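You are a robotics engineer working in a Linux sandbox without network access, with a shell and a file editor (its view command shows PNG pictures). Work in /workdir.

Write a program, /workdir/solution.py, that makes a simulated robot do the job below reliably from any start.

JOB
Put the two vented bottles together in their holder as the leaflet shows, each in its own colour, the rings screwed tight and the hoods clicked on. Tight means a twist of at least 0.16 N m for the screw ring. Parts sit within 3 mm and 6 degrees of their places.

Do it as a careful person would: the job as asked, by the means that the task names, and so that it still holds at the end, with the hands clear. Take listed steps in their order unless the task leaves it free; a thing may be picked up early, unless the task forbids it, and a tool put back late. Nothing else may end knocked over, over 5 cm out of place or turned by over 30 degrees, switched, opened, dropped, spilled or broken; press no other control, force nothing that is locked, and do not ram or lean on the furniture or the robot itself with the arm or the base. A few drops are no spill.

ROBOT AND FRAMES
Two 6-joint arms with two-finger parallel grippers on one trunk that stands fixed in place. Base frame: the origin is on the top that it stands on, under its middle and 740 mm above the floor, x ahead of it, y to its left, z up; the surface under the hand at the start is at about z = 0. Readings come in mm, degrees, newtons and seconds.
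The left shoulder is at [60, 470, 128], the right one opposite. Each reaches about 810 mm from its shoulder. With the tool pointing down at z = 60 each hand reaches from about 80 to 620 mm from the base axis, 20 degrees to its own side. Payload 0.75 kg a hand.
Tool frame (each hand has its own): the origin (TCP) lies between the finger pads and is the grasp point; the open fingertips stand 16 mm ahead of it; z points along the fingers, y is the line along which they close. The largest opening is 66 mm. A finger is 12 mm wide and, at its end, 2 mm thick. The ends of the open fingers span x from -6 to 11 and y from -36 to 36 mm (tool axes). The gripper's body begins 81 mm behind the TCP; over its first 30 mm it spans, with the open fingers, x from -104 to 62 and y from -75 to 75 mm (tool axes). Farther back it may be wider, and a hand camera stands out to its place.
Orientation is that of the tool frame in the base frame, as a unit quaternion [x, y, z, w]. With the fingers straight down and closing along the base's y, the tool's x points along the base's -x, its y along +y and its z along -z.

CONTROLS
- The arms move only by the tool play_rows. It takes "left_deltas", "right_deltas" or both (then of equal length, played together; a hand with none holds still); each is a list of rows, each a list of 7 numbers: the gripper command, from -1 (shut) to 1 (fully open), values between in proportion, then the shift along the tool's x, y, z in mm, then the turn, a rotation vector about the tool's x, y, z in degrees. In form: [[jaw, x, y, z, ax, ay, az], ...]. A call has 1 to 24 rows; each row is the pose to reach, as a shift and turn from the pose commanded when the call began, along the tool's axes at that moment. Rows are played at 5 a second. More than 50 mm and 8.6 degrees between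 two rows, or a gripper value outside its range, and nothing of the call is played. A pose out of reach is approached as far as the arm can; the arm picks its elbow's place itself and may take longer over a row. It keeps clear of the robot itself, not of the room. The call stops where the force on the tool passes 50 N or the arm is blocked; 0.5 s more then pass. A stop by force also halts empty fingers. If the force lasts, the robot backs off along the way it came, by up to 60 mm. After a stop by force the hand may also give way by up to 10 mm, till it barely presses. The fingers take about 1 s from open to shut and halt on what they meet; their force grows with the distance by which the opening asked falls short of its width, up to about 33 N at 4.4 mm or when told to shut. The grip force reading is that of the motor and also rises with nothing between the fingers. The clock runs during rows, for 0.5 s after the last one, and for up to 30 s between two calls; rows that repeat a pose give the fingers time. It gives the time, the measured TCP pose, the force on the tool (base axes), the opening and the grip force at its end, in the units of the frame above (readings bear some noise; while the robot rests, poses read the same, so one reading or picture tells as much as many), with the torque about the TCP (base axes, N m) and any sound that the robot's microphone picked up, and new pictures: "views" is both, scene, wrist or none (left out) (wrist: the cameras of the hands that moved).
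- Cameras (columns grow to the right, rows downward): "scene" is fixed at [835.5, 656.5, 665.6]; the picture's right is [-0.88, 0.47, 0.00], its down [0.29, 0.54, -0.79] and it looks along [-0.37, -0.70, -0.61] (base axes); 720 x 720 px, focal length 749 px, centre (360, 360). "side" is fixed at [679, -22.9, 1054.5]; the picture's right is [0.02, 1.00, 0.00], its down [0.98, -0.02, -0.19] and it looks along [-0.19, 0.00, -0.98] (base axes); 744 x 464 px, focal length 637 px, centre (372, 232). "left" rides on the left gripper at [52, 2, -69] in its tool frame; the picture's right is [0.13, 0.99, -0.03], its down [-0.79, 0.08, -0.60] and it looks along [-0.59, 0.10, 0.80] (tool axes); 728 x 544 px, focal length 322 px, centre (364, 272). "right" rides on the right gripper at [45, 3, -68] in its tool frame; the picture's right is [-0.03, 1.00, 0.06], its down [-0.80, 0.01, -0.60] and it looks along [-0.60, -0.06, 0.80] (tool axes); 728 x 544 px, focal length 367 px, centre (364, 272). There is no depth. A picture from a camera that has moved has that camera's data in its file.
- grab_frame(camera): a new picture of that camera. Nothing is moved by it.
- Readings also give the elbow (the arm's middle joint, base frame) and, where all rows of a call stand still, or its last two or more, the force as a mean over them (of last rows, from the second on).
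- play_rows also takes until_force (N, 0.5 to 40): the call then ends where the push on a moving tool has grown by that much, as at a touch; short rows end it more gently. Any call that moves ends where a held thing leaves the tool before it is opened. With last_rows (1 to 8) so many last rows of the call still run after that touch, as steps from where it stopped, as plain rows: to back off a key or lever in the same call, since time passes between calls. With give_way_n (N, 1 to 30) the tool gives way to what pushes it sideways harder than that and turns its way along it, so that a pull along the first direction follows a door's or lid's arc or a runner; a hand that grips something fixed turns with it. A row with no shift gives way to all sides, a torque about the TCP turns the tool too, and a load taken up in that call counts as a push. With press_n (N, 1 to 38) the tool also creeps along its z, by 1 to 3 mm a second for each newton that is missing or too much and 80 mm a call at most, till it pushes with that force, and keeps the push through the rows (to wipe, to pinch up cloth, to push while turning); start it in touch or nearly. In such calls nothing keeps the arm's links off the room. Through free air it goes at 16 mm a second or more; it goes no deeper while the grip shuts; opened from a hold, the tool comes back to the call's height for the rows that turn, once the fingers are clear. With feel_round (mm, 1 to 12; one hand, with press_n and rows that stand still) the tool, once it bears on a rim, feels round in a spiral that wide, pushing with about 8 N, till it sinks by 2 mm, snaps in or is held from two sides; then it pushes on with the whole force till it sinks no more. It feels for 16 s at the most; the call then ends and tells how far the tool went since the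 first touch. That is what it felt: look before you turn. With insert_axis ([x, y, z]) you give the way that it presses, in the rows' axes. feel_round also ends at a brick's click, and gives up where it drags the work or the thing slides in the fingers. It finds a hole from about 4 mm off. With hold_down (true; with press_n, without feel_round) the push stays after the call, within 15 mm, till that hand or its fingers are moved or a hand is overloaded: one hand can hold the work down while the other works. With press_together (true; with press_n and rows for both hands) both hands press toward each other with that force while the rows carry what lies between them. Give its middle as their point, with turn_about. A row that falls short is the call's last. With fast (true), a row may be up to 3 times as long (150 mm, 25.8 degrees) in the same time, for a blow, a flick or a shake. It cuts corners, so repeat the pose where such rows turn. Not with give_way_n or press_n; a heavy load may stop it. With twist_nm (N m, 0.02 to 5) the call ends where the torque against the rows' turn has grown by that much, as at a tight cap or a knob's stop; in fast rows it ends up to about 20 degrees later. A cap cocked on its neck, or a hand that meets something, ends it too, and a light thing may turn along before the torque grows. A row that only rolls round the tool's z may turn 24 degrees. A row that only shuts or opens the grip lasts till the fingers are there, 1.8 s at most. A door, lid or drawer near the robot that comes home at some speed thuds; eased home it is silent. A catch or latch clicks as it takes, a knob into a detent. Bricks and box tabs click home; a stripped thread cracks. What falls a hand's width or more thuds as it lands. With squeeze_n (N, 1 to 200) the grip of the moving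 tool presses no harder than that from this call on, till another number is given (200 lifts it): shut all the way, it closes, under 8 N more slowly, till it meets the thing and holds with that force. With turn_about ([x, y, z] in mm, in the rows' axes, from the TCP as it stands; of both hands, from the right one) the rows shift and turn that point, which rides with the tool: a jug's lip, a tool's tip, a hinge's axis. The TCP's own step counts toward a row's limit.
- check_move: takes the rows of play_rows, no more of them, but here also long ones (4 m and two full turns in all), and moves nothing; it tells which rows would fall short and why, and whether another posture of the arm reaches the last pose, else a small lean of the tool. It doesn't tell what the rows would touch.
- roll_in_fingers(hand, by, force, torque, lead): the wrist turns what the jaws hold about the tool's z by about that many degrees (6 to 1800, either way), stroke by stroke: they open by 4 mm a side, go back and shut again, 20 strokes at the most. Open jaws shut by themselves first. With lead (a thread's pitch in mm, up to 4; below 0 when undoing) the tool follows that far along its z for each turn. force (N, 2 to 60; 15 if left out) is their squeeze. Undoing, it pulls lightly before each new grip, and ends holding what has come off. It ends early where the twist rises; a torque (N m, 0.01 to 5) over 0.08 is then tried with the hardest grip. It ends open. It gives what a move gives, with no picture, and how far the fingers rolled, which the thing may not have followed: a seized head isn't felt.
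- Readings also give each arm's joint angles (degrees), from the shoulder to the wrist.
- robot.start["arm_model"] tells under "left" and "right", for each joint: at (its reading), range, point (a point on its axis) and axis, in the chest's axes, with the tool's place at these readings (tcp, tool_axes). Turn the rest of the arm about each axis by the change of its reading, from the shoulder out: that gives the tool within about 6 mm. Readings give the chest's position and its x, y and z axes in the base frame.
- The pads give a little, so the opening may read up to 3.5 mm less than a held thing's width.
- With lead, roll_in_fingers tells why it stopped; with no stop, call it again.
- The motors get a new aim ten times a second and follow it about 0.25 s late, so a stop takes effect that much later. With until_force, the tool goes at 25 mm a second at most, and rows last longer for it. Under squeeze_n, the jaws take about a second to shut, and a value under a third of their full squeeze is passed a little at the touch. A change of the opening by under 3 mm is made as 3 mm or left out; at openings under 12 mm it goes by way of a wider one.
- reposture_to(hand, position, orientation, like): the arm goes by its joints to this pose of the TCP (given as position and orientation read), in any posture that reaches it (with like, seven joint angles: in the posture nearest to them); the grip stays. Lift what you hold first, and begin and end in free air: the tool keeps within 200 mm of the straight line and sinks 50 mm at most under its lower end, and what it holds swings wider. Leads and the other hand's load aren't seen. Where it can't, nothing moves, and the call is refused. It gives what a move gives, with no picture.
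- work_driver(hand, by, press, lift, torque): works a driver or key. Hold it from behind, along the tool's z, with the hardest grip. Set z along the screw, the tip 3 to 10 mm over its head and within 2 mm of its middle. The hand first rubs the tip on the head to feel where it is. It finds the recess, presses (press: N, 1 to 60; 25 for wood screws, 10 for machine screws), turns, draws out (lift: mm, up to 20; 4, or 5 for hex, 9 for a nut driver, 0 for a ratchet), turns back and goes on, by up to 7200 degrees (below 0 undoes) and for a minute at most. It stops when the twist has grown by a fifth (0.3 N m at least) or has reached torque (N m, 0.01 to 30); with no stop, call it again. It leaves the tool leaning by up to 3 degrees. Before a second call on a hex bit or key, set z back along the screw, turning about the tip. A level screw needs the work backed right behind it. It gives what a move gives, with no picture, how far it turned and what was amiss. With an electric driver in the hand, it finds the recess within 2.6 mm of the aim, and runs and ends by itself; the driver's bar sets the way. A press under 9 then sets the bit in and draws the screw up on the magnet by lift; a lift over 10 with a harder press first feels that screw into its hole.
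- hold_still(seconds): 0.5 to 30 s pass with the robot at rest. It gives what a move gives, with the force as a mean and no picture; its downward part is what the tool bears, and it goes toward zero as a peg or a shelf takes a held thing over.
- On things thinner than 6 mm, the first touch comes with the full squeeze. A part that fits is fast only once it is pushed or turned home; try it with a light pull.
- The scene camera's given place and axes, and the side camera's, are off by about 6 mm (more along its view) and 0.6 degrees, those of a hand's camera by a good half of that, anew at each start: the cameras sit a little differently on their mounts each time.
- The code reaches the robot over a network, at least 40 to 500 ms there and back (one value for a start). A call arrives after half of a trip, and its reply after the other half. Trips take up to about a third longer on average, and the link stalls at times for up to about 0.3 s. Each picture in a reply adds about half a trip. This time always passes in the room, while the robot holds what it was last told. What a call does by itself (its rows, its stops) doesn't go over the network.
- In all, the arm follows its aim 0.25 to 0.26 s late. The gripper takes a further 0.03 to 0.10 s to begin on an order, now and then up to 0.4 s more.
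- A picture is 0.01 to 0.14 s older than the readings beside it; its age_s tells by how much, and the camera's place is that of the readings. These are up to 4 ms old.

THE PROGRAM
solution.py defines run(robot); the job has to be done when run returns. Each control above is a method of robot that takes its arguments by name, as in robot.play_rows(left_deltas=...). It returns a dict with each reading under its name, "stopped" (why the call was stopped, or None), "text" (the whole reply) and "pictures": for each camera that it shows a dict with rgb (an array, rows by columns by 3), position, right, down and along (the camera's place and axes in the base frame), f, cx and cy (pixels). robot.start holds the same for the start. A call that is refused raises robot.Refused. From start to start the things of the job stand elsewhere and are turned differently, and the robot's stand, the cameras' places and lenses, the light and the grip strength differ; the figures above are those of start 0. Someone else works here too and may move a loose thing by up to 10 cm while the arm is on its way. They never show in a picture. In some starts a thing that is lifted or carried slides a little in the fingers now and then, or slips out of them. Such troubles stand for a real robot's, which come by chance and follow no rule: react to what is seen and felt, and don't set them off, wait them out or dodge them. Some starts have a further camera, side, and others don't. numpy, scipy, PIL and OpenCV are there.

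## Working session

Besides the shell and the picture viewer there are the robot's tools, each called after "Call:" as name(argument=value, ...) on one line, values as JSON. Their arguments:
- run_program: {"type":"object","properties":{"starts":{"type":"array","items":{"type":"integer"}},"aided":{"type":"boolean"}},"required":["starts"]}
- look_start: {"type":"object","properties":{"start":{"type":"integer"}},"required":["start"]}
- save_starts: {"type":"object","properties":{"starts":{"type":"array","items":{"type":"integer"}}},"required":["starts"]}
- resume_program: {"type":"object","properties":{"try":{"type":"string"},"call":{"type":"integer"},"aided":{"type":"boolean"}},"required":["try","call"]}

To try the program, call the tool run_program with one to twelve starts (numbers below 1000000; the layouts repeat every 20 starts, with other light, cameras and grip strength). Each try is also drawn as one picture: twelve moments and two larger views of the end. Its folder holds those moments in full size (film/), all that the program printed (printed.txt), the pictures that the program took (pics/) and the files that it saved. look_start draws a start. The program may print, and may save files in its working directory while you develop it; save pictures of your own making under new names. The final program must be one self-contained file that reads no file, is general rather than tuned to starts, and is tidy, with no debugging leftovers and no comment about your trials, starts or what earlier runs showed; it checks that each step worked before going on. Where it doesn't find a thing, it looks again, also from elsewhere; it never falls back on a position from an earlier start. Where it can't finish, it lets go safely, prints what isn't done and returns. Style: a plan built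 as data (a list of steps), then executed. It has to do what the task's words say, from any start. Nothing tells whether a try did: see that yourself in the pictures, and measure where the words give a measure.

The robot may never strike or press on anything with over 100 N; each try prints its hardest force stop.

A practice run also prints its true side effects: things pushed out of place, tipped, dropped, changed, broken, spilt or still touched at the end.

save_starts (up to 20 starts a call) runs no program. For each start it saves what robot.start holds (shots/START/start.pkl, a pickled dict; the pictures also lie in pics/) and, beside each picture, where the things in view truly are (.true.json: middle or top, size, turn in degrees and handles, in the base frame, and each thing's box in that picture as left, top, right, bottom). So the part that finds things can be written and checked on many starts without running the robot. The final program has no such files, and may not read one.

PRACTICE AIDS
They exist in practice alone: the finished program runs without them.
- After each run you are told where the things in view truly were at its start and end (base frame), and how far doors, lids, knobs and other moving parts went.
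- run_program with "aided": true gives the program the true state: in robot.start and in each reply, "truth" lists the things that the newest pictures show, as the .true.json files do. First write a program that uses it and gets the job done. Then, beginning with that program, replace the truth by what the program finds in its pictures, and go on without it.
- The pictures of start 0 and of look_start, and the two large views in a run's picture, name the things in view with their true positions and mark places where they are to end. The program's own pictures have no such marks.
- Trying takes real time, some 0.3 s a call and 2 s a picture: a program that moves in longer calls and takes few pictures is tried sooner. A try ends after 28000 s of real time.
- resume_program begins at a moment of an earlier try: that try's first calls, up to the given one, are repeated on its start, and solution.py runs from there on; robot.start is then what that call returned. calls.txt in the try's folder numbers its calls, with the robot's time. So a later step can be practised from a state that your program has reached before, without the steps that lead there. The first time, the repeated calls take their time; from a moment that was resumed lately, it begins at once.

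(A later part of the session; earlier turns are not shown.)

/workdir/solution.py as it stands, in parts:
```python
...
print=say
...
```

```bash
cd /workdir && cat > dev/cams.py <<'E'
"cams.py: the saved starts with the most extreme hand cameras"
import glob,cv2,numpy as np
R={}
for f in glob.glob('/workdir/shots/*/pics/000_[lr]*t.png')+glob.glob('/workdir/runs/035_start127/pics/000_[lr]*t.png'):
    im=cv2.imread(f)[:260].astype(np.float32); c=im.reshape(-1,3); t=c.max(1); g=c[(c.min(1)>.65*t)&(t>70)&(t<250)]
    if len(g)<500: continue
    b,gr,r=np.median(g/g.max(1,keepdims=True),0); y=im.mean(2); e=lambda s:np.percentile(np.hypot(*np.gradient(cv2.GaussianBlur(y,(0,0),s))),99.5)
    R[f.split('/')[3].split('start')[-1]+f.split('_')[-1][0]]=(r-b,gr-(r+b)/2,np.median(t),np.median(abs(cv2.Laplacian(y,-1))),e(.5)/e(2))
for i,n in enumerate('warm green bright grain sharp'.split()):
    s=sorted(R,key=lambda k:R[k][i]); print(n,*['%s:%.2f'%(k,R[k][i]) for k in s[:4]],'..',*['%s:%.2f'%(k,R[k][i]) for k in s[-4:]])
print(len(R))
E
python3 dev/cams.py; tail -1 solution.py
```

```text
warm 10l:-0.08 34l:-0.06 36l:-0.06 20l:-0.05 .. 11r:0.30 33l:0.30 17r:0.30 1012r:0.30
green 1018r:-0.12 10r:-0.10 37l:-0.09 1000l:-0.09 .. 18r:0.10 1020l:0.11 2l:0.11 1002l:0.15
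bright 1014r:129.00 6r:130.00 36l:132.00 12r:139.00 .. 13l:238.00 1020r:244.00 28l:248.00 127r:252.00
grain 35l:1.33 23l:1.67 39l:1.67 1014r:1.67 .. 1007l:5.67 1009r:5.67 32l:5.67 4l:5.67
sharp 17r:1.63 29l:1.69 15r:1.73 1002l:1.76 .. 1010l:3.10 1005r:3.13 1002r:3.19 35r:3.42
122
```

```bash
cd /workdir && cat build.sh && ls runs | tail -5 && wc -l src/*
```

```text
#!/bin/bash
cd /workdir
if [ -z "$1" ]; then cat src/*.py > solution.py; else cat src/*.py dev/common.py dev/harness.py dev/$1.py > solution.py; fi
if [ -n "$2" ]; then echo "RESUME=('$2',$3)" >> solution.py; fi
python3 -m py_compile solution.py
035_start126
035_start127
035_start128
035_start129
036_start127
  120 src/00_head.py
   59 src/10_kin.py
  108 src/20_shapes.py
  144 src/30_belief.py
  239 src/40_arm.py
  255 src/50_view.py
  378 src/60_world.py
  128 src/70_planner.py
  504 src/80_job.py
   62 src/90_plan.py
 1997 total
```

```bash
cd /workdir && ls runs/036_start127 runs/036_start127/dbg 2>/dev/null | head -30; cat runs/036_start127/printed.txt | head; cat src/00_head.py src/10_kin.py src/20_shapes.py src/30_belief.py
```

```text
runs/036_start127:
calls.txt
dbg
film
film.png
my.txt
pics
plays.pkl
printed.txt
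replies.pkl
solution.py

runs/036_start127/dbg:
look0001.pkl
"""Puts two vented bottles together in their holder.

The hands' cameras are matched against the outlines of the known shapes. That gives the places of
the things and, at the same time, the errors of the arms. Lengths are in mm and angles in degrees.
Poses are 4 x 4 matrices in the base frame, or stacks of them.
"""
import copy
import itertools
from dataclasses import dataclass
from functools import partial
from typing import Callable

import cv2
import numpy as np
from scipy.spatial import cKDTree
from scipy.spatial.transform import Rotation


class Trouble(Exception):
    """A step did not work out."""


# ---------------------------------------------------------------- geometry

X, Y, Z = np.eye(3)
norm = np.linalg.norm


def unit(v):
    return v / np.maximum(norm(v, axis=-1, keepdims=True), 1e-9)


def ramp(value, zero, one):
    return np.clip((value - zero) / (one - zero), 0, 1)


def pose(rotation=np.eye(3), position=(0, 0, 0)):
    m = np.zeros(np.broadcast_shapes(np.shape(rotation)[:-2], np.shape(position)[:-1]) + (4, 4))
    m[..., :3, :3], m[..., :3, 3], m[..., 3, 3] = rotation, position, 1
    return m


def shift(v):
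    return pose(position=v)


def rot(vector):
    """The rotation matrix of a rotation vector."""
    rotation = Rotation.from_rotvec(np.radians(vector).reshape(-1, 3))
    return rotation.as_matrix().reshape(np.shape(vector) + (3,))


def rotvec(m):
    return np.degrees(Rotation.from_matrix(m[..., :3, :3]).as_rotvec())


def spin(axis, degrees):
    return pose(rot(np.multiply.outer(degrees, axis)))


def inv(m):
    back = m[..., :3, :3].swapaxes(-1, -2)
    return pose(back, -(back @ m[..., :3, 3:])[..., 0])


def apply(m, points):
    offset = m[..., :3, 3] if np.ndim(points) == 1 else m[..., None, :3, 3]
    return points @ m[..., :3, :3].swapaxes(-1, -2) + offset


def tilt(m):
    """The angle between a pose's z and straight up."""
    return np.degrees(np.arccos(np.clip(m[..., 2, 2], -1, 1)))


def bearing(v):
    return np.degrees(np.arctan2(v[..., 1], v[..., 0]))


def levelled(m):
    """The nearest pose whose z points straight up."""
    return pose(rot(unit(np.cross(m[:3, 2], Z)) * tilt(m)) @ m[:3, :3], m[:3, 3])


def nudged(m, step):
    """A pose shifted by the first half of a step and turned about its origin by the second."""
    return pose(rot(step[..., 3:]) @ m[:3, :3], m[:3, 3] + step[..., :3])


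def gap(a, b):
    """The step that nudges pose a into pose b."""
    return np.r_[b[:3, 3] - a[:3, 3], rotvec(b[:3, :3] @ a[:3, :3].T)]


def squared_up(axes, position):
    """The pose that has these rounded axes."""
    u, _, v = np.linalg.svd(np.transpose(axes))
    return pose(u @ v, position)


def hinges(axes, pivots):
    """As columns, the twists of one degree about each axis."""
    return np.radians(np.c_[np.cross(pivots, axes), axes]).T


def nudge_twists(frame, pivot):
    """As columns, the twists of a nudge in a frame's axes."""
    axes = frame[:3, :3].T
    return np.c_[np.c_[axes, np.zeros((3, 3))].T, hinges(axes, pivot)]


def grid(*ranges):
    return np.stack(np.meshgrid(*ranges, indexing="ij"), -1).reshape(-1, len(ranges)).astype(float)


def eased(rows):
    """Shares of a way that would take so many rows at full pace, with a gentle start and end."""
    return (1 - np.cos(np.linspace(0, np.pi, int(rows * np.pi / 2) + 2)[1:, None])) / 2


# ---------------------------------------------------------------- kinematics

class Chain:
    """A six-joint arm with a ball wrist. Its angles are zero with the arm stretched along x."""

    AXES = (Z, Y, Y, X, Y, X)
    TOOL = pose(np.array([-Z, Y, X]).T)

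    def __init__(self, model, chest):
        self.real = [i for i, (low, high) in enumerate(model["range"]) if high > low]
        points, axes, at, ranges = (np.array(model[key])[self.real]
                                    for key in ("point", "axis", "at", "range"))
        self.shoulder = points[1] + chest
        self.upper, self.fore = norm(points[2] - points[1]), norm(points[4] - points[2])
        self.hand = norm(model["tcp"] - points[4])
        angles = self.solve(squared_up(model["tool_axes"], model["tcp"] + chest))
        self.sign = np.sign((self.joints(angles)[0] * axes).sum(1))
        self.zero = angles - self.sign * at
        self.low, self.high = np.sort(ranges.T * self.sign + self.zero, 0)

    def from_reading(self, reading):
        return np.array(reading)[self.real] * self.sign + self.zero

    def to_reading(self, angles):
        reading = np.zeros(7)
        reading[self.real] = (angles - self.zero) * self.sign
        return reading.tolist()

    def frames(self, angles):
        """The frame at the far end of each link."""
        frame, frames = shift(self.shoulder), []
        lengths = (0, self.upper, self.fore, 0, 0, self.hand)
        for axis, angle, length in zip(self.AXES, np.moveaxis(angles, -1, 0), lengths):
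            frame = frame @ spin(axis, angle) @ shift(X * length)
            frames.append(frame)
        return frames

    def joints(self, angles):
        """The axes of the joints, and a point on each."""
        frames = self.frames(angles)
        return (np.array([frame[:3, :3] @ axis for frame, axis in zip(frames, self.AXES)]),
                np.array([self.shoulder] + [frame[:3, 3] for frame in frames[:-1]]))

    def tool(self, angles):
        return self.frames(angles)[-1] @ self.TOOL

    def solve(self, tool):
        """The angles that give a tool pose with the elbow up, or come near it with the elbow at 10."""
        x, y, z = np.moveaxis(apply(tool, -Z * self.hand) - self.shoulder, -1, 0)
        cosine = (x * x + y * y + z * z - self.upper ** 2 - self.fore ** 2) / (2 * self.upper * self.fore)
        waist, elbow = np.arctan2(y, x), np.arccos(np.clip(cosine, -1, np.cos(np.radians(10))))
        lift = (np.arctan2(-z, np.hypot(x, y))
                - np.arctan2(self.fore * np.sin(elbow), self.upper + self.fore * np.cos(elbow)))
        forearm = spin(Z, np.degrees(waist)) @ spin(Y, np.degrees(lift + elbow))
        r = np.moveaxis(inv(forearm) @ tool @ inv(self.TOOL), (-2, -1), (0, 1))
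        wrist = np.arctan2(r[1, 0], -r[2, 0]), np.arccos(np.clip(r[0, 0], -1, 1)), np.arctan2(r[0, 1], r[0, 2])
        return np.degrees(np.stack([waist, lift, elbow, *wrist], -1))


# ---------------------------------------------------------------- shapes

CIRCLE = apply(spin(Z, np.arange(0.1, 360, 7.5)), X)


class Piece:
    """A convex solid: a profile of (radius, height) turned about z, and pulled apart by a stretch.

    A bore (radius, floor) hollows it from above. A backdrop never hides another piece.
    """

    def __init__(self, *profile, tint=None, stretch=(0, 0), place=np.eye(4), bore=None, backdrop=False):
        self.tint, self.stretch, self.bore, self.backdrop = tint, stretch, bore, backdrop
        self.into = inv(place)
        self.points = apply(place, np.concatenate(
            [CIRCLE * radius + np.sign(CIRCLE) * (*stretch, 0) + Z * height for radius, height in profile]))
        corners = np.array([(0, profile[0][1]), *profile, (0, profile[-1][1])], float)
        self.normals = unit(np.diff(corners, axis=0)[:, ::-1] * (1, -1))
        self.offsets = (self.normals * corners[:-1]).sum(1)

    def distance(self, points):
        local = apply(self.into, points)
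        radius, height = norm(np.maximum(abs(local[:, :2]) - self.stretch, 0), axis=1), local[:, 2]
        distance = (self.normals @ [radius, height] - self.offsets[:, None]).max(0)
        if self.bore:
            distance = np.maximum(distance, np.minimum(self.bore[0] - radius, height - self.bore[1]))
        return distance


class Border:
    """A circle (radius, height) where a tint begins, on a face with the given outward direction."""

    def __init__(self, at, toward, outward, tint=None, centre=(0, 0, 0)):
        self.tint = tint
        self.points = CIRCLE * at[0] + Z * at[1] + centre
        self.toward = CIRCLE * toward[0] + Z * toward[1]
        self.outward = CIRCLE * outward[0] + Z * outward[1]


class Shape:
    """A kind of thing at its nominal size, with the tilts at which it can rest on a table."""

    def __init__(self, name, pieces, borders=(), rests=(0,), scales=True):
        self.name, self.pieces, self.borders, self.rests, self.scales = name, pieces, borders, rests, scales
        self.points = np.concatenate([piece.points for piece in pieces])
        self.height = self.points[:, 2].max()
        self.middle = Z * self.height / 2
        self.extent = norm(self.points - self.middle, axis=1).max()
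        self.radius = norm(self.points[:, :2], axis=1).max()
        self.round = not any(any(piece.stretch) for piece in pieces)

    def resting(self, rest, scale):
        """Its pose when it rests at a tilt on z = 0, with its middle over the origin."""
        lying = spin(Y, rest) @ shift(-self.middle * scale)
        return shift(-Z * apply(lying, self.points * scale)[:, 2].min()) @ lying

    def attitudes(self, rests, scale):
        """Its resting poses, turned in all the ways that can be told apart."""
        for rest in rests:
            yaws = np.arange(0, 360, 15 if rest % 180 else 360) if self.round else np.arange(50, 131, 4)
            yield from spin(Z, yaws) @ self.resting(rest, scale)


TRAY_FLOOR, TRAY_RIM, PLATE = 3.5, 11.0, 6.0
WELL_OFFSET, WELL_FLOOR, WELL_WALL = 57.0, 8.0, 29.2
SOCKET = (0, 50, 0)
LEAFLET_FACE = shift((0, -96, 5)) @ spin(X, 60) @ shift(Y * 155)

BOTTLE = Shape("bottle", [Piece((24, 0), (26.7, 3), (26.7, 75), (21.2, 86), bore=(18, 2), tint="clear"),
                          Piece((21.2, 86), (21.2, 99), bore=(18, 2), tint="clear")],
               [Border((27, 64.5), (0, 1), (1, 0)), Border((27, 76), (0, -1), (1, 0))], rests=(0, 90, 180))
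VENT = Shape("vent", [Piece((3, 0), (3.85, 2), (3.85, 66)), Piece((15.8, 66), (16.7, 67.2), (17.1, 72)),
                      Piece((20.9, 72), (20.9, 74.4)), Piece((12, 74.4), (11.3, 83.8), (9.8, 85.8))],
             rests=(0, 76, 86, 134, 180))
TEAT = Shape("teat", [Piece((21, 0), (21, 2.5)), Piece((16.6, 2.5), (16.6, 11), (13.8, 15.7), (6.1, 23)),
                      Piece((6.1, 23), (6.1, 35), (4.2, 38.5), (0.5, 40))], rests=(0, 113))
RING = Shape("ring", [Piece((26.2, 0), (26.3, 15.5), (22.4, 21), bore=(17, -99))],
             [Border((17.2, 21), (1, 0), (0, 1)), Border((23, 0), (1, 0), (0, -1))], rests=(0, 90, 180))
HOOD = Shape("hood", [Piece((25.4, 0), (24.9, 10), (24.3, 17), (23.2, 23), (21.6, 28), (19, 33.3),
                            (15.3, 37.1), (7, 39.6), (0.5, 40))], rests=(0, 100, 140, 180))
HOLDER = Shape("holder", [Piece((3, 0), (3, PLATE), stretch=(102, 45), backdrop=True)]
               + [Piece((30.6, PLATE), (30.6, 32), place=shift(X * x), bore=(27.6, WELL_FLOOR), tint="clear")
                  for x in (-WELL_OFFSET, WELL_OFFSET)])
TRAY = Shape("tray", [Piece((12, 0), (14, TRAY_RIM), stretch=(126, 86), bore=(11, TRAY_FLOOR), backdrop=True),
                      Piece((7, 3), (7, 49), place=shift(SOCKET), tint="clear")])
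LEAFLET = Shape("leaflet", [Piece((1, 0), (1, 2), stretch=(209, 95), backdrop=True),
                            Piece((1, -2), (1, 0), stretch=(209, 142), place=LEAFLET_FACE, backdrop=True)],
                scales=False)

OPEN, TIP = 66.0, 16.4  # the widest opening, and the z of the fingertips
PINCH = np.array([4.0, 0, 10])  # the point between the pads with which things are taken
# Cuts through a finger: z, least x, greatest x, thickness.
FINGER = np.array([(TIP, -1.3, 8.6, 2), (-42, -11, 23.5, 15), (-58, -14, 38, 36), (-81, -14, 44, 42)])
# Balls that cover the gripper's body, the box on its back and the wrist: x, y, z, radius.
PALM = np.array([*((x, y, -102, 23) for x in (-10, 15, 40) for y in (-54, -27, 0, 27, 54)),
                 (-55, 0, -125, 30), (-85, 0, -115, 36), (0, 0, -145, 38), (0, 0, -190, 38)], float)
# The same for the links, from their far ends. They are wide at the elbow.
FOREARM = np.array([(x, y * ramp(x, -100, -270), 0, 32) for x in range(-300, 0, 30) for y in (-26, 0, 26)])
UPPER_ARM = grid(range(-180, 1, 30), (-26, 0, 26), [0], [32])


def finger_cuts(opening, sign, z):
    """For each z, six points round one finger, in the tool frame."""
    low, high, thick = (np.interp(-z, -FINGER[:, 0], column) for column in FINGER.T[1:])
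    return np.stack([np.c_[x, sign * (opening / 2 + y), z]
                     for x in (low, (low + high) / 2, high) for y in (0 * thick, thick)], 1)


# ---------------------------------------------------------------- what is known

class Belief:
    """All unknown errors: their best values, and their mean and covariance before the newest look."""

    def __init__(self):
        self.value, self.mean, self.covariance = np.zeros(0), np.zeros(0), np.zeros((0, 0))

    def add(self, spread):
        block = np.arange(len(self.value), len(self.value) + len(spread))
        self.value, self.mean, self.covariance = (
            np.pad(array, (0, len(spread))) for array in (self.value, self.mean, self.covariance))
        self.forget(block, spread)
        return block

    def forget(self, block, spread):
        """Drops what pictures told about these unknowns, but keeps their values as a first guess."""
        self.mean[block] = self.covariance[block] = self.covariance[:, block] = 0
        self.loosen(block, spread)

    def restart(self, block, spread):
        self.value[block] = 0
        self.forget(block, spread)

    def loosen(self, block, spread):
        self.covariance[block, block] += np.square(spread)

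    def posterior(self, information):
        covariance = np.linalg.solve(np.eye(len(self.value)) + self.covariance @ information, self.covariance)
        return (covariance + covariance.T) / 2

    def improve(self, information, pull):
        self.value = self.mean + self.posterior(information) @ (pull + information @ (self.value - self.mean))

    def accept(self, information):
        self.mean, self.covariance = self.value.copy(), self.posterior(information)


@dataclass
class Evidence:
    """How much outline should show in some views, and how much was found; a whole one counts 1."""

    shown: float = 0.0
    found: float = 0.0
    clear: float = 0.0  # how much was found of the outline of its clear pieces

    def __add__(self, other):
        return Evidence(self.shown + other.shown, self.found + other.found, self.clear + other.clear)

    @property
    def support(self):
        return self.found / max(self.shown, 1e-6)

    @property
    def lacking(self):
        return self.shown > 0.45 and self.support < 0.25


class Thing:
    """A thing, at an uncertain pose on its parent: the table, the holder or an arm."""

    def __init__(self, world, shape, tint):
        self.world, self.shape, self.tint = world, shape, tint
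        self.block = world.belief.add(np.zeros(6))
        self.parent = self.anchor = None
        self.seen, self.covered, self.evidence = False, False, Evidence()

    def __str__(self):
        return self.shape.name if self.tint == "pale" else f"{self.tint} {self.shape.name}"

    def attach(self, parent, at, spread):
        self.parent, self.anchor, self.seen = parent, inv(parent.pose) @ at, True
        self.world.belief.restart(self.block, spread)

    @property
    def known(self):
        return self.seen and (self.parent.known if isinstance(self.parent, Thing) else True)

    @property
    def scale(self):
        return self.world.scale if self.shape.scales else 1.0

    @property
    def local(self):
        middle = shift(self.shape.middle)
        return nudged(self.anchor @ middle, self.world.belief.value[self.block]) @ inv(middle)

    @property
    def pose(self):
        return self.parent.pose @ self.local

    @property
    def middle(self):
        return apply(self.pose, self.shape.middle * self.scale)

    def points(self, at):
        return apply(at, self.shape.points * self.scale)

    def shake(self, strength=1.0):
        """Allows for it having shifted a little on what it stands on."""
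        if isinstance(self.parent, Thing):
            self.parent.shake(strength)
            self.world.belief.loosen(self.block, (0.4, 0.4, 0.1, 0.4, 0.4, 0))
        else:
            self.world.belief.loosen(self.block, np.multiply(strength, (1.5, 1.5, 0, 0, 0, 1)))

    def twists(self):
        """How each unknown moves it."""
        twists = self.parent.twists()
        twists[:, self.block] = nudge_twists(self.parent.pose, apply(self.pose, self.shape.middle))
        return twists

    def distance(self, points, cutoff=70.0):
        """How far points lie from it; all that is farther than the cutoff counts as that far."""
        local = apply(inv(self.pose), points) / self.scale
        near = np.square(local - self.shape.middle).sum(-1) < (self.shape.extent + cutoff) ** 2
        distance = np.full(near.shape, cutoff)
        if near.any():
            distance[near] = np.min([piece.distance(local[near]) for piece in self.shape.pieces], 0) * self.scale
        return distance


class Table:
    """The level top on which everything stands."""

    SPREAD = (7.0,)

    def __init__(self, belief):
        self.belief, self.block = belief, belief.add(self.SPREAD)

    @property
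    def height(self):
        return self.belief.value[self.block[0]]

    @property
    def pose(self):
        return shift(Z * self.height)

    def twists(self):
        twists = np.zeros((6, len(self.belief.value)))
        twists[2, self.block] = 1
        return twists
```

```bash
cd /workdir && cat src/40_arm.py src/50_view.py
```

```text
# ---------------------------------------------------------------- arms

DOWN = spin(Y, 180)
ROLL = np.eye(6)[5]


def pointing(position, toward, lean=0.0, roll=0.0):
    """A tool pose with the fingers leaning from straight down toward a heading."""
    return shift(position) @ spin(Z, toward) @ spin(Y, -lean) @ DOWN @ spin(Z, roll)


def smooth(path):
    """Whether no joint leaps between the postures of a path."""
    return abs(np.diff(path, axis=0)).max() < 25


def camera_pose(picture):
    return squared_up([picture["right"], picture["down"], picture["along"]], picture["position"])


class Arm:
    """One arm. It speaks of true poses, and makes up for its joints' offsets, sag and friction."""

    # Spread of the lasting errors: joint offsets, the pose of the foot, the pose of the camera.
    SPREAD = (1.2, 1, 1, 3, 2.5, 3, 4, 4, 4, 0.3, 0.3, 0.3, 4, 4, 4, 0.3, 0.3, 0.3)
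    WOBBLE = (0.03, 0.05, 0.06, 0.1, 0.1, 0.1)  # what the joint offsets change by with posture
    SLOP = np.array([0.06, 0.2, 0.3, 0.1, 0.15, 0.2])  # how far off its goal a moved joint comes to rest
    STIFFNESS = np.radians([43, 265, 227, 78, 37, 10.4])  # N m for each degree

    def __init__(self, robot, side, belief):
        self.robot, self.side, self.belief = robot, side, belief
        self.sign = 1 if side == "left" else -1
        self.chain = Chain(robot.start["arm_model"][side], np.array(robot.start["chest position"]))
        self.low = np.maximum(self.chain.low + 4, [-150, -150, 13, -170, 10, -180])
        self.high = np.minimum(self.chain.high - 4, [150, 25, 155, 170, 125, 180])
        self.block = belief.add(self.SPREAD)
        self.wobbles = itertools.cycle([belief.add(self.WOBBLE) for _ in range(10)])
        self.wobble = next(self.wobbles)
        self.trim, self.white = np.zeros((2, 6)), np.ones(3, np.float32)
        self.opening, self.grasped, self.held, self.heard = OPEN, 0, None, ""
        self.note(robot.start)
        self.mount = inv(self.chain.tool(self.angles)) @ camera_pose(robot.start["pictures"][side])
        self.aim, self.aim_known = self.angles - self.band(self.angles).mean(0), False

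    def note(self, reply):
        self.reply = reply
        self.heard += str(reply.get("heard", ""))
        read = pose(Rotation.from_quat(self.reading("orientation")).as_matrix(), self.reading("position"))
        told, solved = self.chain.from_reading(self.reading("joint angles")), self.chain.solve(read)
        self.angles = solved if abs(solved - told).max() < 1.5 else told

    def reading(self, name):
        return self.reply[f"{self.side}_{name}"]

    def photograph(self):
        picture = self.robot.grab_frame(camera=self.side)["pictures"][self.side]
        self.angles = self.chain.solve(camera_pose(picture) @ inv(self.mount))
        self.wobble = next(self.wobbles)
        self.belief.restart(self.wobble, self.WOBBLE)
        return picture

    @property
    def offsets(self):
        return self.belief.value[self.block[:6]] + self.belief.value[self.wobble]

    @property
    def foot(self):
        shoulder = shift(self.chain.shoulder)
        return nudged(shoulder, self.belief.value[self.block[6:12]]) @ inv(shoulder)

    def tool_at(self, angles):
        return self.foot @ self.chain.tool(angles + self.offsets)

    @property
    def pose(self):
        return self.tool_at(self.angles)

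    @property
    def camera(self):
        return self.pose @ nudged(self.mount, self.belief.value[self.block[12:]])

    def twists(self):
        """How each unknown moves the tool."""
        twists, foot = np.zeros((6, len(self.belief.value))), self.foot
        axes, pivots = self.chain.joints(self.angles + self.offsets)
        twists[:, self.block[:6]] = twists[:, self.wobble] = hinges(axes @ foot[:3, :3].T, apply(foot, pivots))
        twists[:, self.block[6:12]] = nudge_twists(np.eye(4), apply(foot, self.chain.shoulder))
        return twists

    def camera_twists(self):
        twists = self.twists()
        twists[:, self.block[12:]] = nudge_twists(self.pose, self.camera[:3, 3])
        return twists

    def angles_for(self, tool):
        return self.chain.solve(inv(self.foot) @ tool) - self.offsets

    def nearest(self, tool):
        """The posture that comes nearest to a tool pose."""
        return np.clip(self.angles_for(tool), self.chain.low + 5, self.chain.high - 5)

    def rise(self, angles, height):
        """A path straight up from a posture, as nearly as the arm can."""
        return np.r_[[angles], self.nearest(shift(Z * height * eased(height / 30)) @ self.tool_at(angles))]

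    def body(self, angles, opening):
        """Centres and radii of balls that cover the fingers, the hand and the links."""
        cuts = np.array([TIP, 11, 5, -2, -10, -20, -30, -42, -50, -58, -70, -81])
        fingers = np.reshape([finger_cuts(opening, sign, cuts) for sign in (-1, 1)], (-1, 3))
        frames = [self.foot @ frame for frame in self.chain.frames(angles + self.offsets)]
        centres = [apply(frames[5] @ Chain.TOOL, np.r_[fingers, PALM[:, :3]]),
                   apply(frames[2], FOREARM[:, :3]), apply(frames[1], UPPER_ARM[:, :3])]
        return np.concatenate(centres, -2), np.r_[np.zeros(len(fingers)), PALM[:, 3], FOREARM[:, 3], UPPER_ARM[:, 3]]

    def band(self, angles):
        """Where the joints come to rest against their aim, after rising (row 0) or falling (row 1)."""
        upper, fore = np.cos(np.radians([angles[1], angles[1] + angles[2]]))
        load = upper + fore
        return self.trim + [[-0.3, 0.54 * load - 0.4, 0.3 * fore, -0.2, -0.1, -0.2],
                            [0.3, 1.3 * load - 0.15, 1.15 * fore, 0.2, 0.3, 0.2]]

    def jump(self, angles):
        """Lets the robot find its own way to a posture, which also tells what the motors aim at."""
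        aim = angles - self.band(angles).mean(0)
        target = self.chain.tool(aim)
        self.note(self.robot.reposture_to(
            hand=self.side, position=target[:3, 3].tolist(), like=self.chain.to_reading(aim),
            orientation=Rotation.from_matrix(target[:3, :3]).as_quat().tolist()))
        self.aim, self.aim_known = aim, True
        self.check()

    def play(self, aims, **options):
        """Plays one row for each set of joint aims."""
        for chunk in np.array_split(aims, -(-len(aims) // 24)):
            steps = inv(self.chain.tool(self.aim)) @ self.chain.tool(chunk)
            rows = np.c_[np.full(len(chunk), 2 * self.opening / OPEN - 1), steps[:, :3, 3], rotvec(steps)]
            self.note(self.robot.play_rows(**{f"{self.side}_deltas": rows.tolist()}, **options))
            self.aim = chunk[-1]
            self.check()

    def check(self):
        if self.reply["stopped"] or "out of reach" in self.reply["text"]:
            self.aim, self.aim_known = self.angles - self.band(self.angles).mean(0), False
            raise Trouble(f"the {self.side} arm stopped: {self.reply['stopped'] or 'out of reach'}")

    def follow(self, path, free=True):
        """Brings the joints along a path, aiming past each posture by what friction holds back.

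        In free air, what is left over at the end teaches how much that is.
        """
        start = reached = self.angles
        way, aims = np.zeros(6, int), []
        for angles in path:
            moving = abs(angles - reached) > self.SLOP / 3
            way = np.where(moving, angles < reached, way)
            reached, band = np.where(moving, angles, reached), self.band(angles)
            aims.append(reached - np.where(reached != start, band[way, range(6)], band.mean(0)))
        self.play(aims + aims[-1:])
        if free:
            strayed = (reached == start) & (abs(self.angles - start) > 0.25)
            way = np.where(strayed, self.angles < start, way)
            miss = np.clip(self.angles - self.aim - band[way, range(6)], -0.6, 0.6) * (strayed | (reached != start))
            self.trim = np.clip(self.trim + miss * np.where(way == [[0], [1]], 0.4, 0.15), -1.5, 1.5)
            if norm(gap(self.pose, self.tool_at(path[-1]))[:3]) > 15 and norm(self.reading("wrist_force")) > 22:
                raise Trouble(f"the {self.side} arm is blocked")

    def route(self, start, goal):
        """A path that eases from one posture to another, at a pace that rows allow."""
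        tools = self.chain.tool(np.linspace(start, goal, 21))
        steps = inv(tools[:-1]) @ tools[1:]
        rows = 20 * max(norm(steps[:, :3, 3], axis=1).max() / 32, norm(rotvec(steps), axis=1).max() / 6.5)
        return start + (goal - start) * eased(rows)

    def move(self, target, pace=20.0, free=True):
        """Goes straight to a pose, by at most so many mm a row."""
        way = gap(self.pose, target)
        path = self.nearest(nudged(self.pose, way * eased(max(norm(way[:3]) / pace, norm(way[3:]) / 5))))
        if norm(gap(self.tool_at(path[-1]), target)) > 3 or not smooth([self.angles, *path]):
            raise Trouble(f"the {self.side} arm does not reach")
        self.follow(path, free)

    def inch(self, target, point, free=True):
        """Goes a short way toward a pose, by only those joints that get a point there most surely.

        Tells whether moving was worth it at all.
        """
        weights, choices = (1, 1, 0.4, 0.5, 0.5, 0.2), grid(*[(0, 1)] * 6)
        axes, pivots = self.chain.joints(self.angles)
        levers = apply(self.chain.tool(self.angles), point) - pivots
        effects = np.c_[np.radians(np.cross(axes, levers)), axes] * weights
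        miss = gap(self.pose @ shift(point), target @ shift(point))
        steps = (miss * weights) @ np.linalg.pinv(effects * choices[..., None])
        cost = (np.square(steps @ effects - miss * weights).sum(1) + 0.03 * np.square(steps).sum(1)
                + choices @ np.square(self.SLOP * norm(effects, axis=1)) + 0.25 * choices.any(1))
        if cost.argmin():
            self.follow(self.angles + steps[cost.argmin()] * eased(norm(miss) / 6), free)
        return cost.argmin() > 0

    def settle(self, target, point):
        """Corrects the pose in free air until the readings agree with a target."""
        for _ in range(4):
            if not self.inch(target, point):
                break

    def push(self, at, force):
        """Pushes down with a force, held up over a pose by what the tool bears on."""
        angles = self.angles_for(shift(Z * (self.pose[2, 3] - at[2, 3])) @ at)
        axes, pivots = self.chain.joints(angles)
        torques = (np.cross(self.chain.tool(angles)[:3, 3] - pivots, -Z * force) * axes).sum(1) / 1000
        aim = np.where(ROLL, self.angles, angles + torques / self.STIFFNESS) - self.band(angles).mean(0)
        self.play([*np.linspace(self.aim, aim, 5)[1:], aim])

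    def relax(self):
        """Stops pushing against anything."""
        low, high = self.angles - self.band(self.angles)[::-1]
        if abs(self.aim - np.clip(self.aim, low, high)).max() > 0.5:
            self.play(self.route(self.aim, (low + high) / 2))

    def roll(self, degrees):
        """Turns the last joint alone. Tells the torque against turning onward that is read afterwards."""
        self.play(np.linspace(self.aim, self.aim + ROLL * degrees, int(abs(degrees) / 18) + 2)[1:])
        return -self.chain.tool(self.angles)[:3, 2] @ self.reading("ft_torque")

    def open(self, opening=OPEN):
        if opening != self.opening:
            self.opening = opening
            self.play([self.aim])

    def shut(self, squeeze):
        self.opening = 0
        self.play([self.aim], squeeze_n=squeeze)
        self.grasped = self.reading("width")
        return self.grasped

    def lost_hold(self):
        self.play([self.aim] * 3)
        return self.reading("width") < 0.6 * self.grasped


# ---------------------------------------------------------------- pictures

# For each colour: its hue, the half-width of its hues, and its least saturation.
HUES = {"blue": (222, 18, 0.4), "latex": (40, 16, 0.22), "teal": (172, 22, 0.3), "orange": (20, 14, 0.42)}
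SIGHT = 520.0  # how far from a camera things are sought and judged
WAYS = apply(spin(Z, np.arange(0, 360, 22.5)), X)[:, :2].astype(np.float32)


def sample(image, pixels):
    """The image's values at pixels (..., 2), interpolated."""
    rows = pixels.reshape(-1, pixels.shape[-2], 2).astype(np.float32)
    values = cv2.remap(image, rows, None, cv2.INTER_LINEAR, borderMode=cv2.BORDER_REPLICATE)
    return values.reshape(pixels.shape[:-1] + image.shape[2:])


@dataclass
class Outline:
    """Points where a tint should end in a picture, with the outward direction in that picture."""

    tint: str
    points: np.ndarray
    normals: np.ndarray

    def only(self, keep):
        return Outline(self.tint, self.points[keep], self.normals[keep])


class Silhouette:
    """The polygon that a convex solid fills in a picture."""

    def __init__(self, view, owner, points, tint, backdrop=False):
        self.view, self.owner, self.tint, self.backdrop = view, owner, tint, backdrop
        self.distance = norm(points.mean(0) - view.camera[:3, 3])
        pixels, _ = view.project(points)
        order = cv2.convexHull(pixels.astype(np.float32), returnPoints=False)[:, 0]
        order = np.r_[order, order[0]]
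        self.corners, self.pixels = points[order], pixels[order]
        self.normals = unit(np.diff(self.pixels, axis=0)[:, ::-1] * (1, -1))
        self.offsets = (self.normals * self.pixels[:-1]).sum(1)
        self.low, self.high = self.pixels.min(0) - 4, self.pixels.max(0) + 4

    def covers(self, pixels, margin):
        return (pixels @ self.normals.T - self.offsets).max(1) < margin

    def outline(self):
        lengths = norm(np.diff(self.corners if self.backdrop else self.pixels, axis=0), axis=1)
        ends = np.r_[0, np.cumsum(lengths)]
        along = np.arange(0.01, ends[-1], max(4, ends[-1] / (200 if self.backdrop else 80)))
        side = np.searchsorted(ends, along) - 1
        part = ((along - ends[side]) / lengths[side])[:, None]
        return Outline(self.tint, self.corners[side] * (1 - part) + self.corners[side + 1] * part,
                       self.normals[side])


class View:
    """A picture from a hand's camera, with the state of both arms when it was taken."""

    def __init__(self, arm, other):
        picture = arm.photograph()
        self.arm, self.other = copy.copy(arm), copy.copy(other)
        self.raw, self.focal = picture["rgb"], picture["f"]
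        self.centre = np.array([picture["cx"], picture["cy"]]) - 0.5
        self.size = np.array(self.raw.shape[1::-1])
        self.develop()
        self.aim()

    def develop(self):
        """Balances the picture's white, and works out how well each pixel has each tint.

        Glare bleaches the colours and turns the warm ones yellow.
        """
        self.rgb = cv2.GaussianBlur(self.raw.astype(np.float32), (0, 0), 0.6) / self.arm.white
        hue, saturation, value = cv2.split(cv2.cvtColor(self.rgb / 255, cv2.COLOR_RGB2HSV))
        lit, warmth = ramp(value, 0.08, 0.16), (self.rgb[..., 0] - self.rgb[..., 2]) / (255 * value + 10)
        glare, bleach = (ramp(self.rgb[..., channel] * self.arm.white[channel], 228, 244) for channel in (0, 1))
        tints = {name: lit * ramp(abs((hue - centre - 10 * glare + 180) % 360 - 180) - 10 * glare, width + 10, width)
                 * ramp(saturation, least - 0.12, least) for name, (centre, width, least) in HUES.items()}
        tints["latex"] = np.maximum(tints["latex"], glare * bleach * ramp(warmth, -0.1, 0.04))
        tints["pale"] = tints["clear"] = lit * ramp(warmth + 0.06 * bleach, 0.24, 0.14) * ramp(saturation, 0.5, 0.38)
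        tints["dark"] = ramp(value, 0.45, 0.3)
        self.tints = {name: (255 * match).astype(np.uint8) for name, match in tints.items()}
        self.fringes = {}

    def aim(self):
        self.camera = self.arm.camera

    def project(self, points):
        local = (points - self.camera[:3, 3]) @ self.camera[:3, :3]
        depth = np.maximum(local[..., 2:], 3)
        return local[..., :2] / depth * self.focal + self.centre, depth[..., 0]

    def shows(self, pixels, free):
        column, row = np.moveaxis(np.clip(pixels, 0, self.size - 1).astype(int), -1, 0)
        return free[row, column]

    def tinted(self, pixels, tint):
        return sample(self.tints[tint], pixels) / 255

    def fringe(self, tint, slack):
        """For each outward direction and each cell of slack pixels, how well a tint ends near there."""
        if (tint, slack) not in self.fringes:
            across, down = (cv2.Sobel(self.rgb, -1, *order, scale=0.25) for order in ((1, 0), (0, 1)))
            xx, xy, yy = (np.einsum("ijk,ijk->ij", a, b) for a, b in ((across, across), (across, down), (down, down)))
            layers, match, cell = [], self.tints[tint] / np.float32(255), np.ones((slack + 1, slack + 1), np.uint8)
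            for x, y in WAYS:
                along = np.maximum(x * x * xx + 2 * x * y * xy + y * y * yy, 0)
                edge = ramp(np.sqrt(along) - np.sqrt(abs(xx + yy - along)), 3, 14)
                step = np.rint([2.2 * y, 2.2 * x]).astype(int)
                edge *= np.roll(match, step, (0, 1)) * (1 - 0.5 * np.roll(match, -2 * step, (0, 1)))
                layers.append(cv2.GaussianBlur(cv2.dilate(edge, cell)[::slack, ::slack], (3, 3), 0.7))
            if sum(fringe.size for fringe in self.fringes.values()) > 1e6:
                self.fringes.clear()
            self.fringes[tint, slack] = (255 * np.array(layers)).astype(np.uint8)
        return self.fringes[tint, slack]

    def busy(self, points, radius, tint, slack, free):
        """Whether a tint ends anywhere within a radius of each point."""
        edges = cv2.blur(self.fringe(tint, slack).max(0) * free[::slack, ::slack], (9, 9)) > 38
        apart = cv2.distanceTransform((~edges).astype(np.uint8), cv2.DIST_L2, 3).clip(0, 1e4) * slack
        pixels, depth = self.project(points)
        nearest = np.clip(pixels, 0, self.size - 1)
        off = (sample(apart, nearest / slack) + norm(pixels - nearest, axis=1)) * depth / self.focal
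        return (off < radius) & (depth > 20) & (norm(points - self.camera[:3, 3], axis=1) < SIGHT + radius / 2)

    def match(self, outline, points, slack, free):
        """How well an outline fits at each of many sets of points, and how much of it shows there."""
        pixels, _ = self.project(points)
        column, row = np.moveaxis(np.clip(pixels, 0, self.size - slack).round().astype(int), -1, 0)
        way = np.rint(bearing(outline.normals) / 22.5).astype(int) % 16
        shown = free[row, column]
        fringe = self.fringe(outline.tint, slack)[way, (row + slack // 2) // slack, (column + slack // 2) // slack]
        return (fringe * shown).mean(-1) / 255, shown.mean(-1)

    def silhouettes(self, thing, at):
        solids = [(piece, apply(at, piece.points * thing.scale)) for piece in thing.shape.pieces]
        pixels, depth = self.project(np.concatenate([points for _, points in solids]))
        ahead = pixels[depth > 15]
        if len(ahead) < 0.7 * len(pixels) or (ahead.max(0) < 0).any() or (ahead.min(0) > self.size).any():
            return []
        return [Silhouette(self, thing, self.cropped(points), piece.tint or thing.tint, piece.backdrop)
                for piece, points in solids]

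    def cropped(self, points):
        """The corners of that part of a convex solid which lies ahead of the camera."""
        depth = (points - self.camera[:3, 3]) @ self.camera[:3, 2] - 40
        ahead, behind = np.flatnonzero(depth > 0), np.flatnonzero(depth <= 0)
        if not len(behind) or not len(ahead):
            return points
        a, b = grid(ahead[::6], behind[::6]).astype(int).T
        return np.r_[points[ahead], points[a] + (points[b] - points[a]) * (depth[a] / (depth[a] - depth[b]))[:, None]]

    def free(self, silhouettes=()):
        """The pixels, away from the frame, that show neither the robot nor one of these silhouettes."""
        mask = np.pad(np.ones(self.size[::-1] - 14, np.uint8), 7)
        fingers = [Silhouette(self, None, cuts[i:i + 2].reshape(-1, 3), "dark") for sign in (-1, 1)
                   for cuts in [apply(self.arm.pose, finger_cuts(self.arm.reading("width"), sign, FINGER[:, 0]))]
                   for i in range(2)]
        for silhouette in [*fingers, *silhouettes]:
            polygon = np.clip(silhouette.pixels, -20000, 20000).astype(np.int32)
            cv2.fillPoly(mask, [polygon], 0)
            cv2.polylines(mask, [polygon], True, 0, 9 if silhouette in fingers else 3)
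        centres, radii = self.other.body(self.other.angles, self.other.reading("width"))
        for pixel, depth, radius in zip(*self.project(centres), radii):
            if depth > 60:
                cv2.circle(mask, pixel.astype(int).tolist(), int(max(radius, 4) * self.focal / depth), 0, -1)
        return mask > 0

    def outlines(self, thing, at, silhouettes):
        """For each tint, the outline of a thing that the silhouettes leave in sight, and its share."""
        own = [silhouette for silhouette in silhouettes if silhouette.owner is thing]
        lines = [(silhouette, silhouette.outline()) for silhouette in own]
        lines += [(None, self.border(border, thing, at)) for border in thing.shape.borders if own]
        kept = {}
        for source, line in lines:
            if not len(line.points):
                continue
            pixels, _ = self.project(line.points)
            inner, hidden = np.zeros((2, len(pixels)), bool)
            low, high, base = pixels.min(0), pixels.max(0), source or own[0]
            for other in silhouettes:
                if other is source or (other.low > high).any() or (other.high < low).any():
                    continue
                if other.owner is thing:
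                    if source and other.backdrop <= source.backdrop:
                        inner |= other.covers(pixels, 1)
                elif not other.backdrop and (base.backdrop or other.distance < base.distance
                                             or line.tint in (other.tint, "clear")):
                    hidden |= other.covers(pixels, 3)
            kept.setdefault(line.tint, []).append((line.points[~inner], line.normals[~inner], hidden[~inner]))
        merged = {tint: [np.concatenate(arrays) for arrays in zip(*parts)] for tint, parts in kept.items()}
        return {tint: (Outline(tint, points, normals).only(~hidden), len(points))
                for tint, (points, normals, hidden) in merged.items()}

    def filling(self, thing):
        """How well points inside a thing's solid pieces have its tint."""
        points = [(s.outline().points + 1.5 * s.corners.mean(0)) / 2.5
                  for s, piece in zip(self.silhouettes(thing, thing.pose), thing.shape.pieces)
                  if s.tint == thing.tint and (piece.backdrop or not piece.bore)]
        if not points:
            return []
        pixels = self.project(np.concatenate(points))[0]
        return self.tinted(pixels, thing.tint)[self.shows(pixels, self.free())]

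    def border(self, border, thing, at):
        points = apply(at, border.points * thing.scale)
        pixels, _ = self.project(points)
        normals = unit((np.roll(pixels, 1, 0) - np.roll(pixels, -1, 0))[:, ::-1] * (1, -1))
        inside, _ = self.project(points + border.toward @ at[:3, :3].T)
        normals *= np.sign((normals * (pixels - inside)).sum(1, keepdims=True))
        facing = (unit(self.camera[:3, 3] - points) * (border.outward @ at[:3, :3].T)).sum(1) > 0.15
        return Outline(border.tint or thing.tint, points, normals).only(facing)

    def fingertips(self):
        """The ends and the far edges of the pads."""
        points, normals, tool = [], [], self.arm.pose
        for sign in (-1, 1):
            near, far, back = ([x, sign * self.arm.reading("width") / 2, z]
                               for z, x in (FINGER[0, [0, 2]], FINGER[0, :2], FINGER[1, :2]))
            for edge, third in ((np.linspace(near, far, 16)[2:-2], back), (np.linspace(far, back, 24)[1:-6], near)):
                pixels, _ = self.project(apply(tool, np.array([edge[0], edge[-1], third])))
                normal = unit((pixels[1] - pixels[0])[::-1] * (1, -1))
                points.append(apply(tool, edge))
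                normals.append(np.tile(normal * np.sign(normal @ (pixels[0] - pixels[2])), (len(edge), 1)))
        return Outline("dark", np.concatenate(points), np.concatenate(normals))

    def measure(self, outline, reach):
        """How far outward of each outline point its tint truly ends, and how distinctly."""
        pixels, _ = self.project(outline.points)
        steps = np.arange(-reach - 4, reach + 4.1, 0.5)
        probes = pixels[:, None] + outline.normals[:, None] * steps[:, None]
        aside = outline.normals[:, None, ::-1] * (1, -1)
        colours = (sample(self.rgb, probes + aside * 0.7) + sample(self.rgb, probes - aside * 0.7)) / 2
        match, slope = self.tinted(probes, outline.tint), np.zeros(probes.shape[:2])
        slope[:, 2:-2] = norm(colours[:, 4:] - colours[:, :-4], axis=2)
        i, rows = np.arange(8, len(steps) - 8), np.arange(len(pixels))
        inside, outside = (match[:, i - 3] + match[:, i - 5]) / 2, (match[:, i + 5] + match[:, i + 8]) / 2
        peak = (slope[:, i] >= slope[:, i - 1]) & (slope[:, i] >= slope[:, i + 1])
        merit = peak * np.sqrt(slope[:, i]) * inside * (1 - 0.7 * outside) * np.exp(-0.5 * (steps[i] / reach) ** 2)
        best = merit.argmax(1)
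        before, top, after = (slope[rows, i[best] + k] for k in (-1, 0, 1))
        fine = np.clip(0.25 * (before - after) / np.minimum(before - 2 * top + after, -1e-6), -0.5, 0.5)
        edge = probes[rows, i[best], None]
        skew = norm(sample(self.rgb, edge + aside) - sample(self.rgb, edge - aside), axis=2)[:, 0] / (top + 1)
        contrast = norm(colours[rows, i[best] - 4] - colours[rows, i[best] + 4], axis=1)
        quality = (peak * inside * (1 - outside * (0.7 if outline.tint == "pale" else 0.1)))[rows, best]
        return steps[i[best]] + fine, quality * ramp(contrast, 8, 20) * ramp(skew, 0.7, 0.35)

    def wrenches(self, outline):
        """How many pixels outward each outline point goes for each entry of a twist."""
        pixels, depth = self.project(outline.points)
        local = np.c_[outline.normals * self.focal, -(outline.normals * (pixels - self.centre)).sum(1)]
        gain = local / depth[:, None] @ self.camera[:3, :3].T
        return np.c_[gain, np.cross(outline.points, gain)]
```

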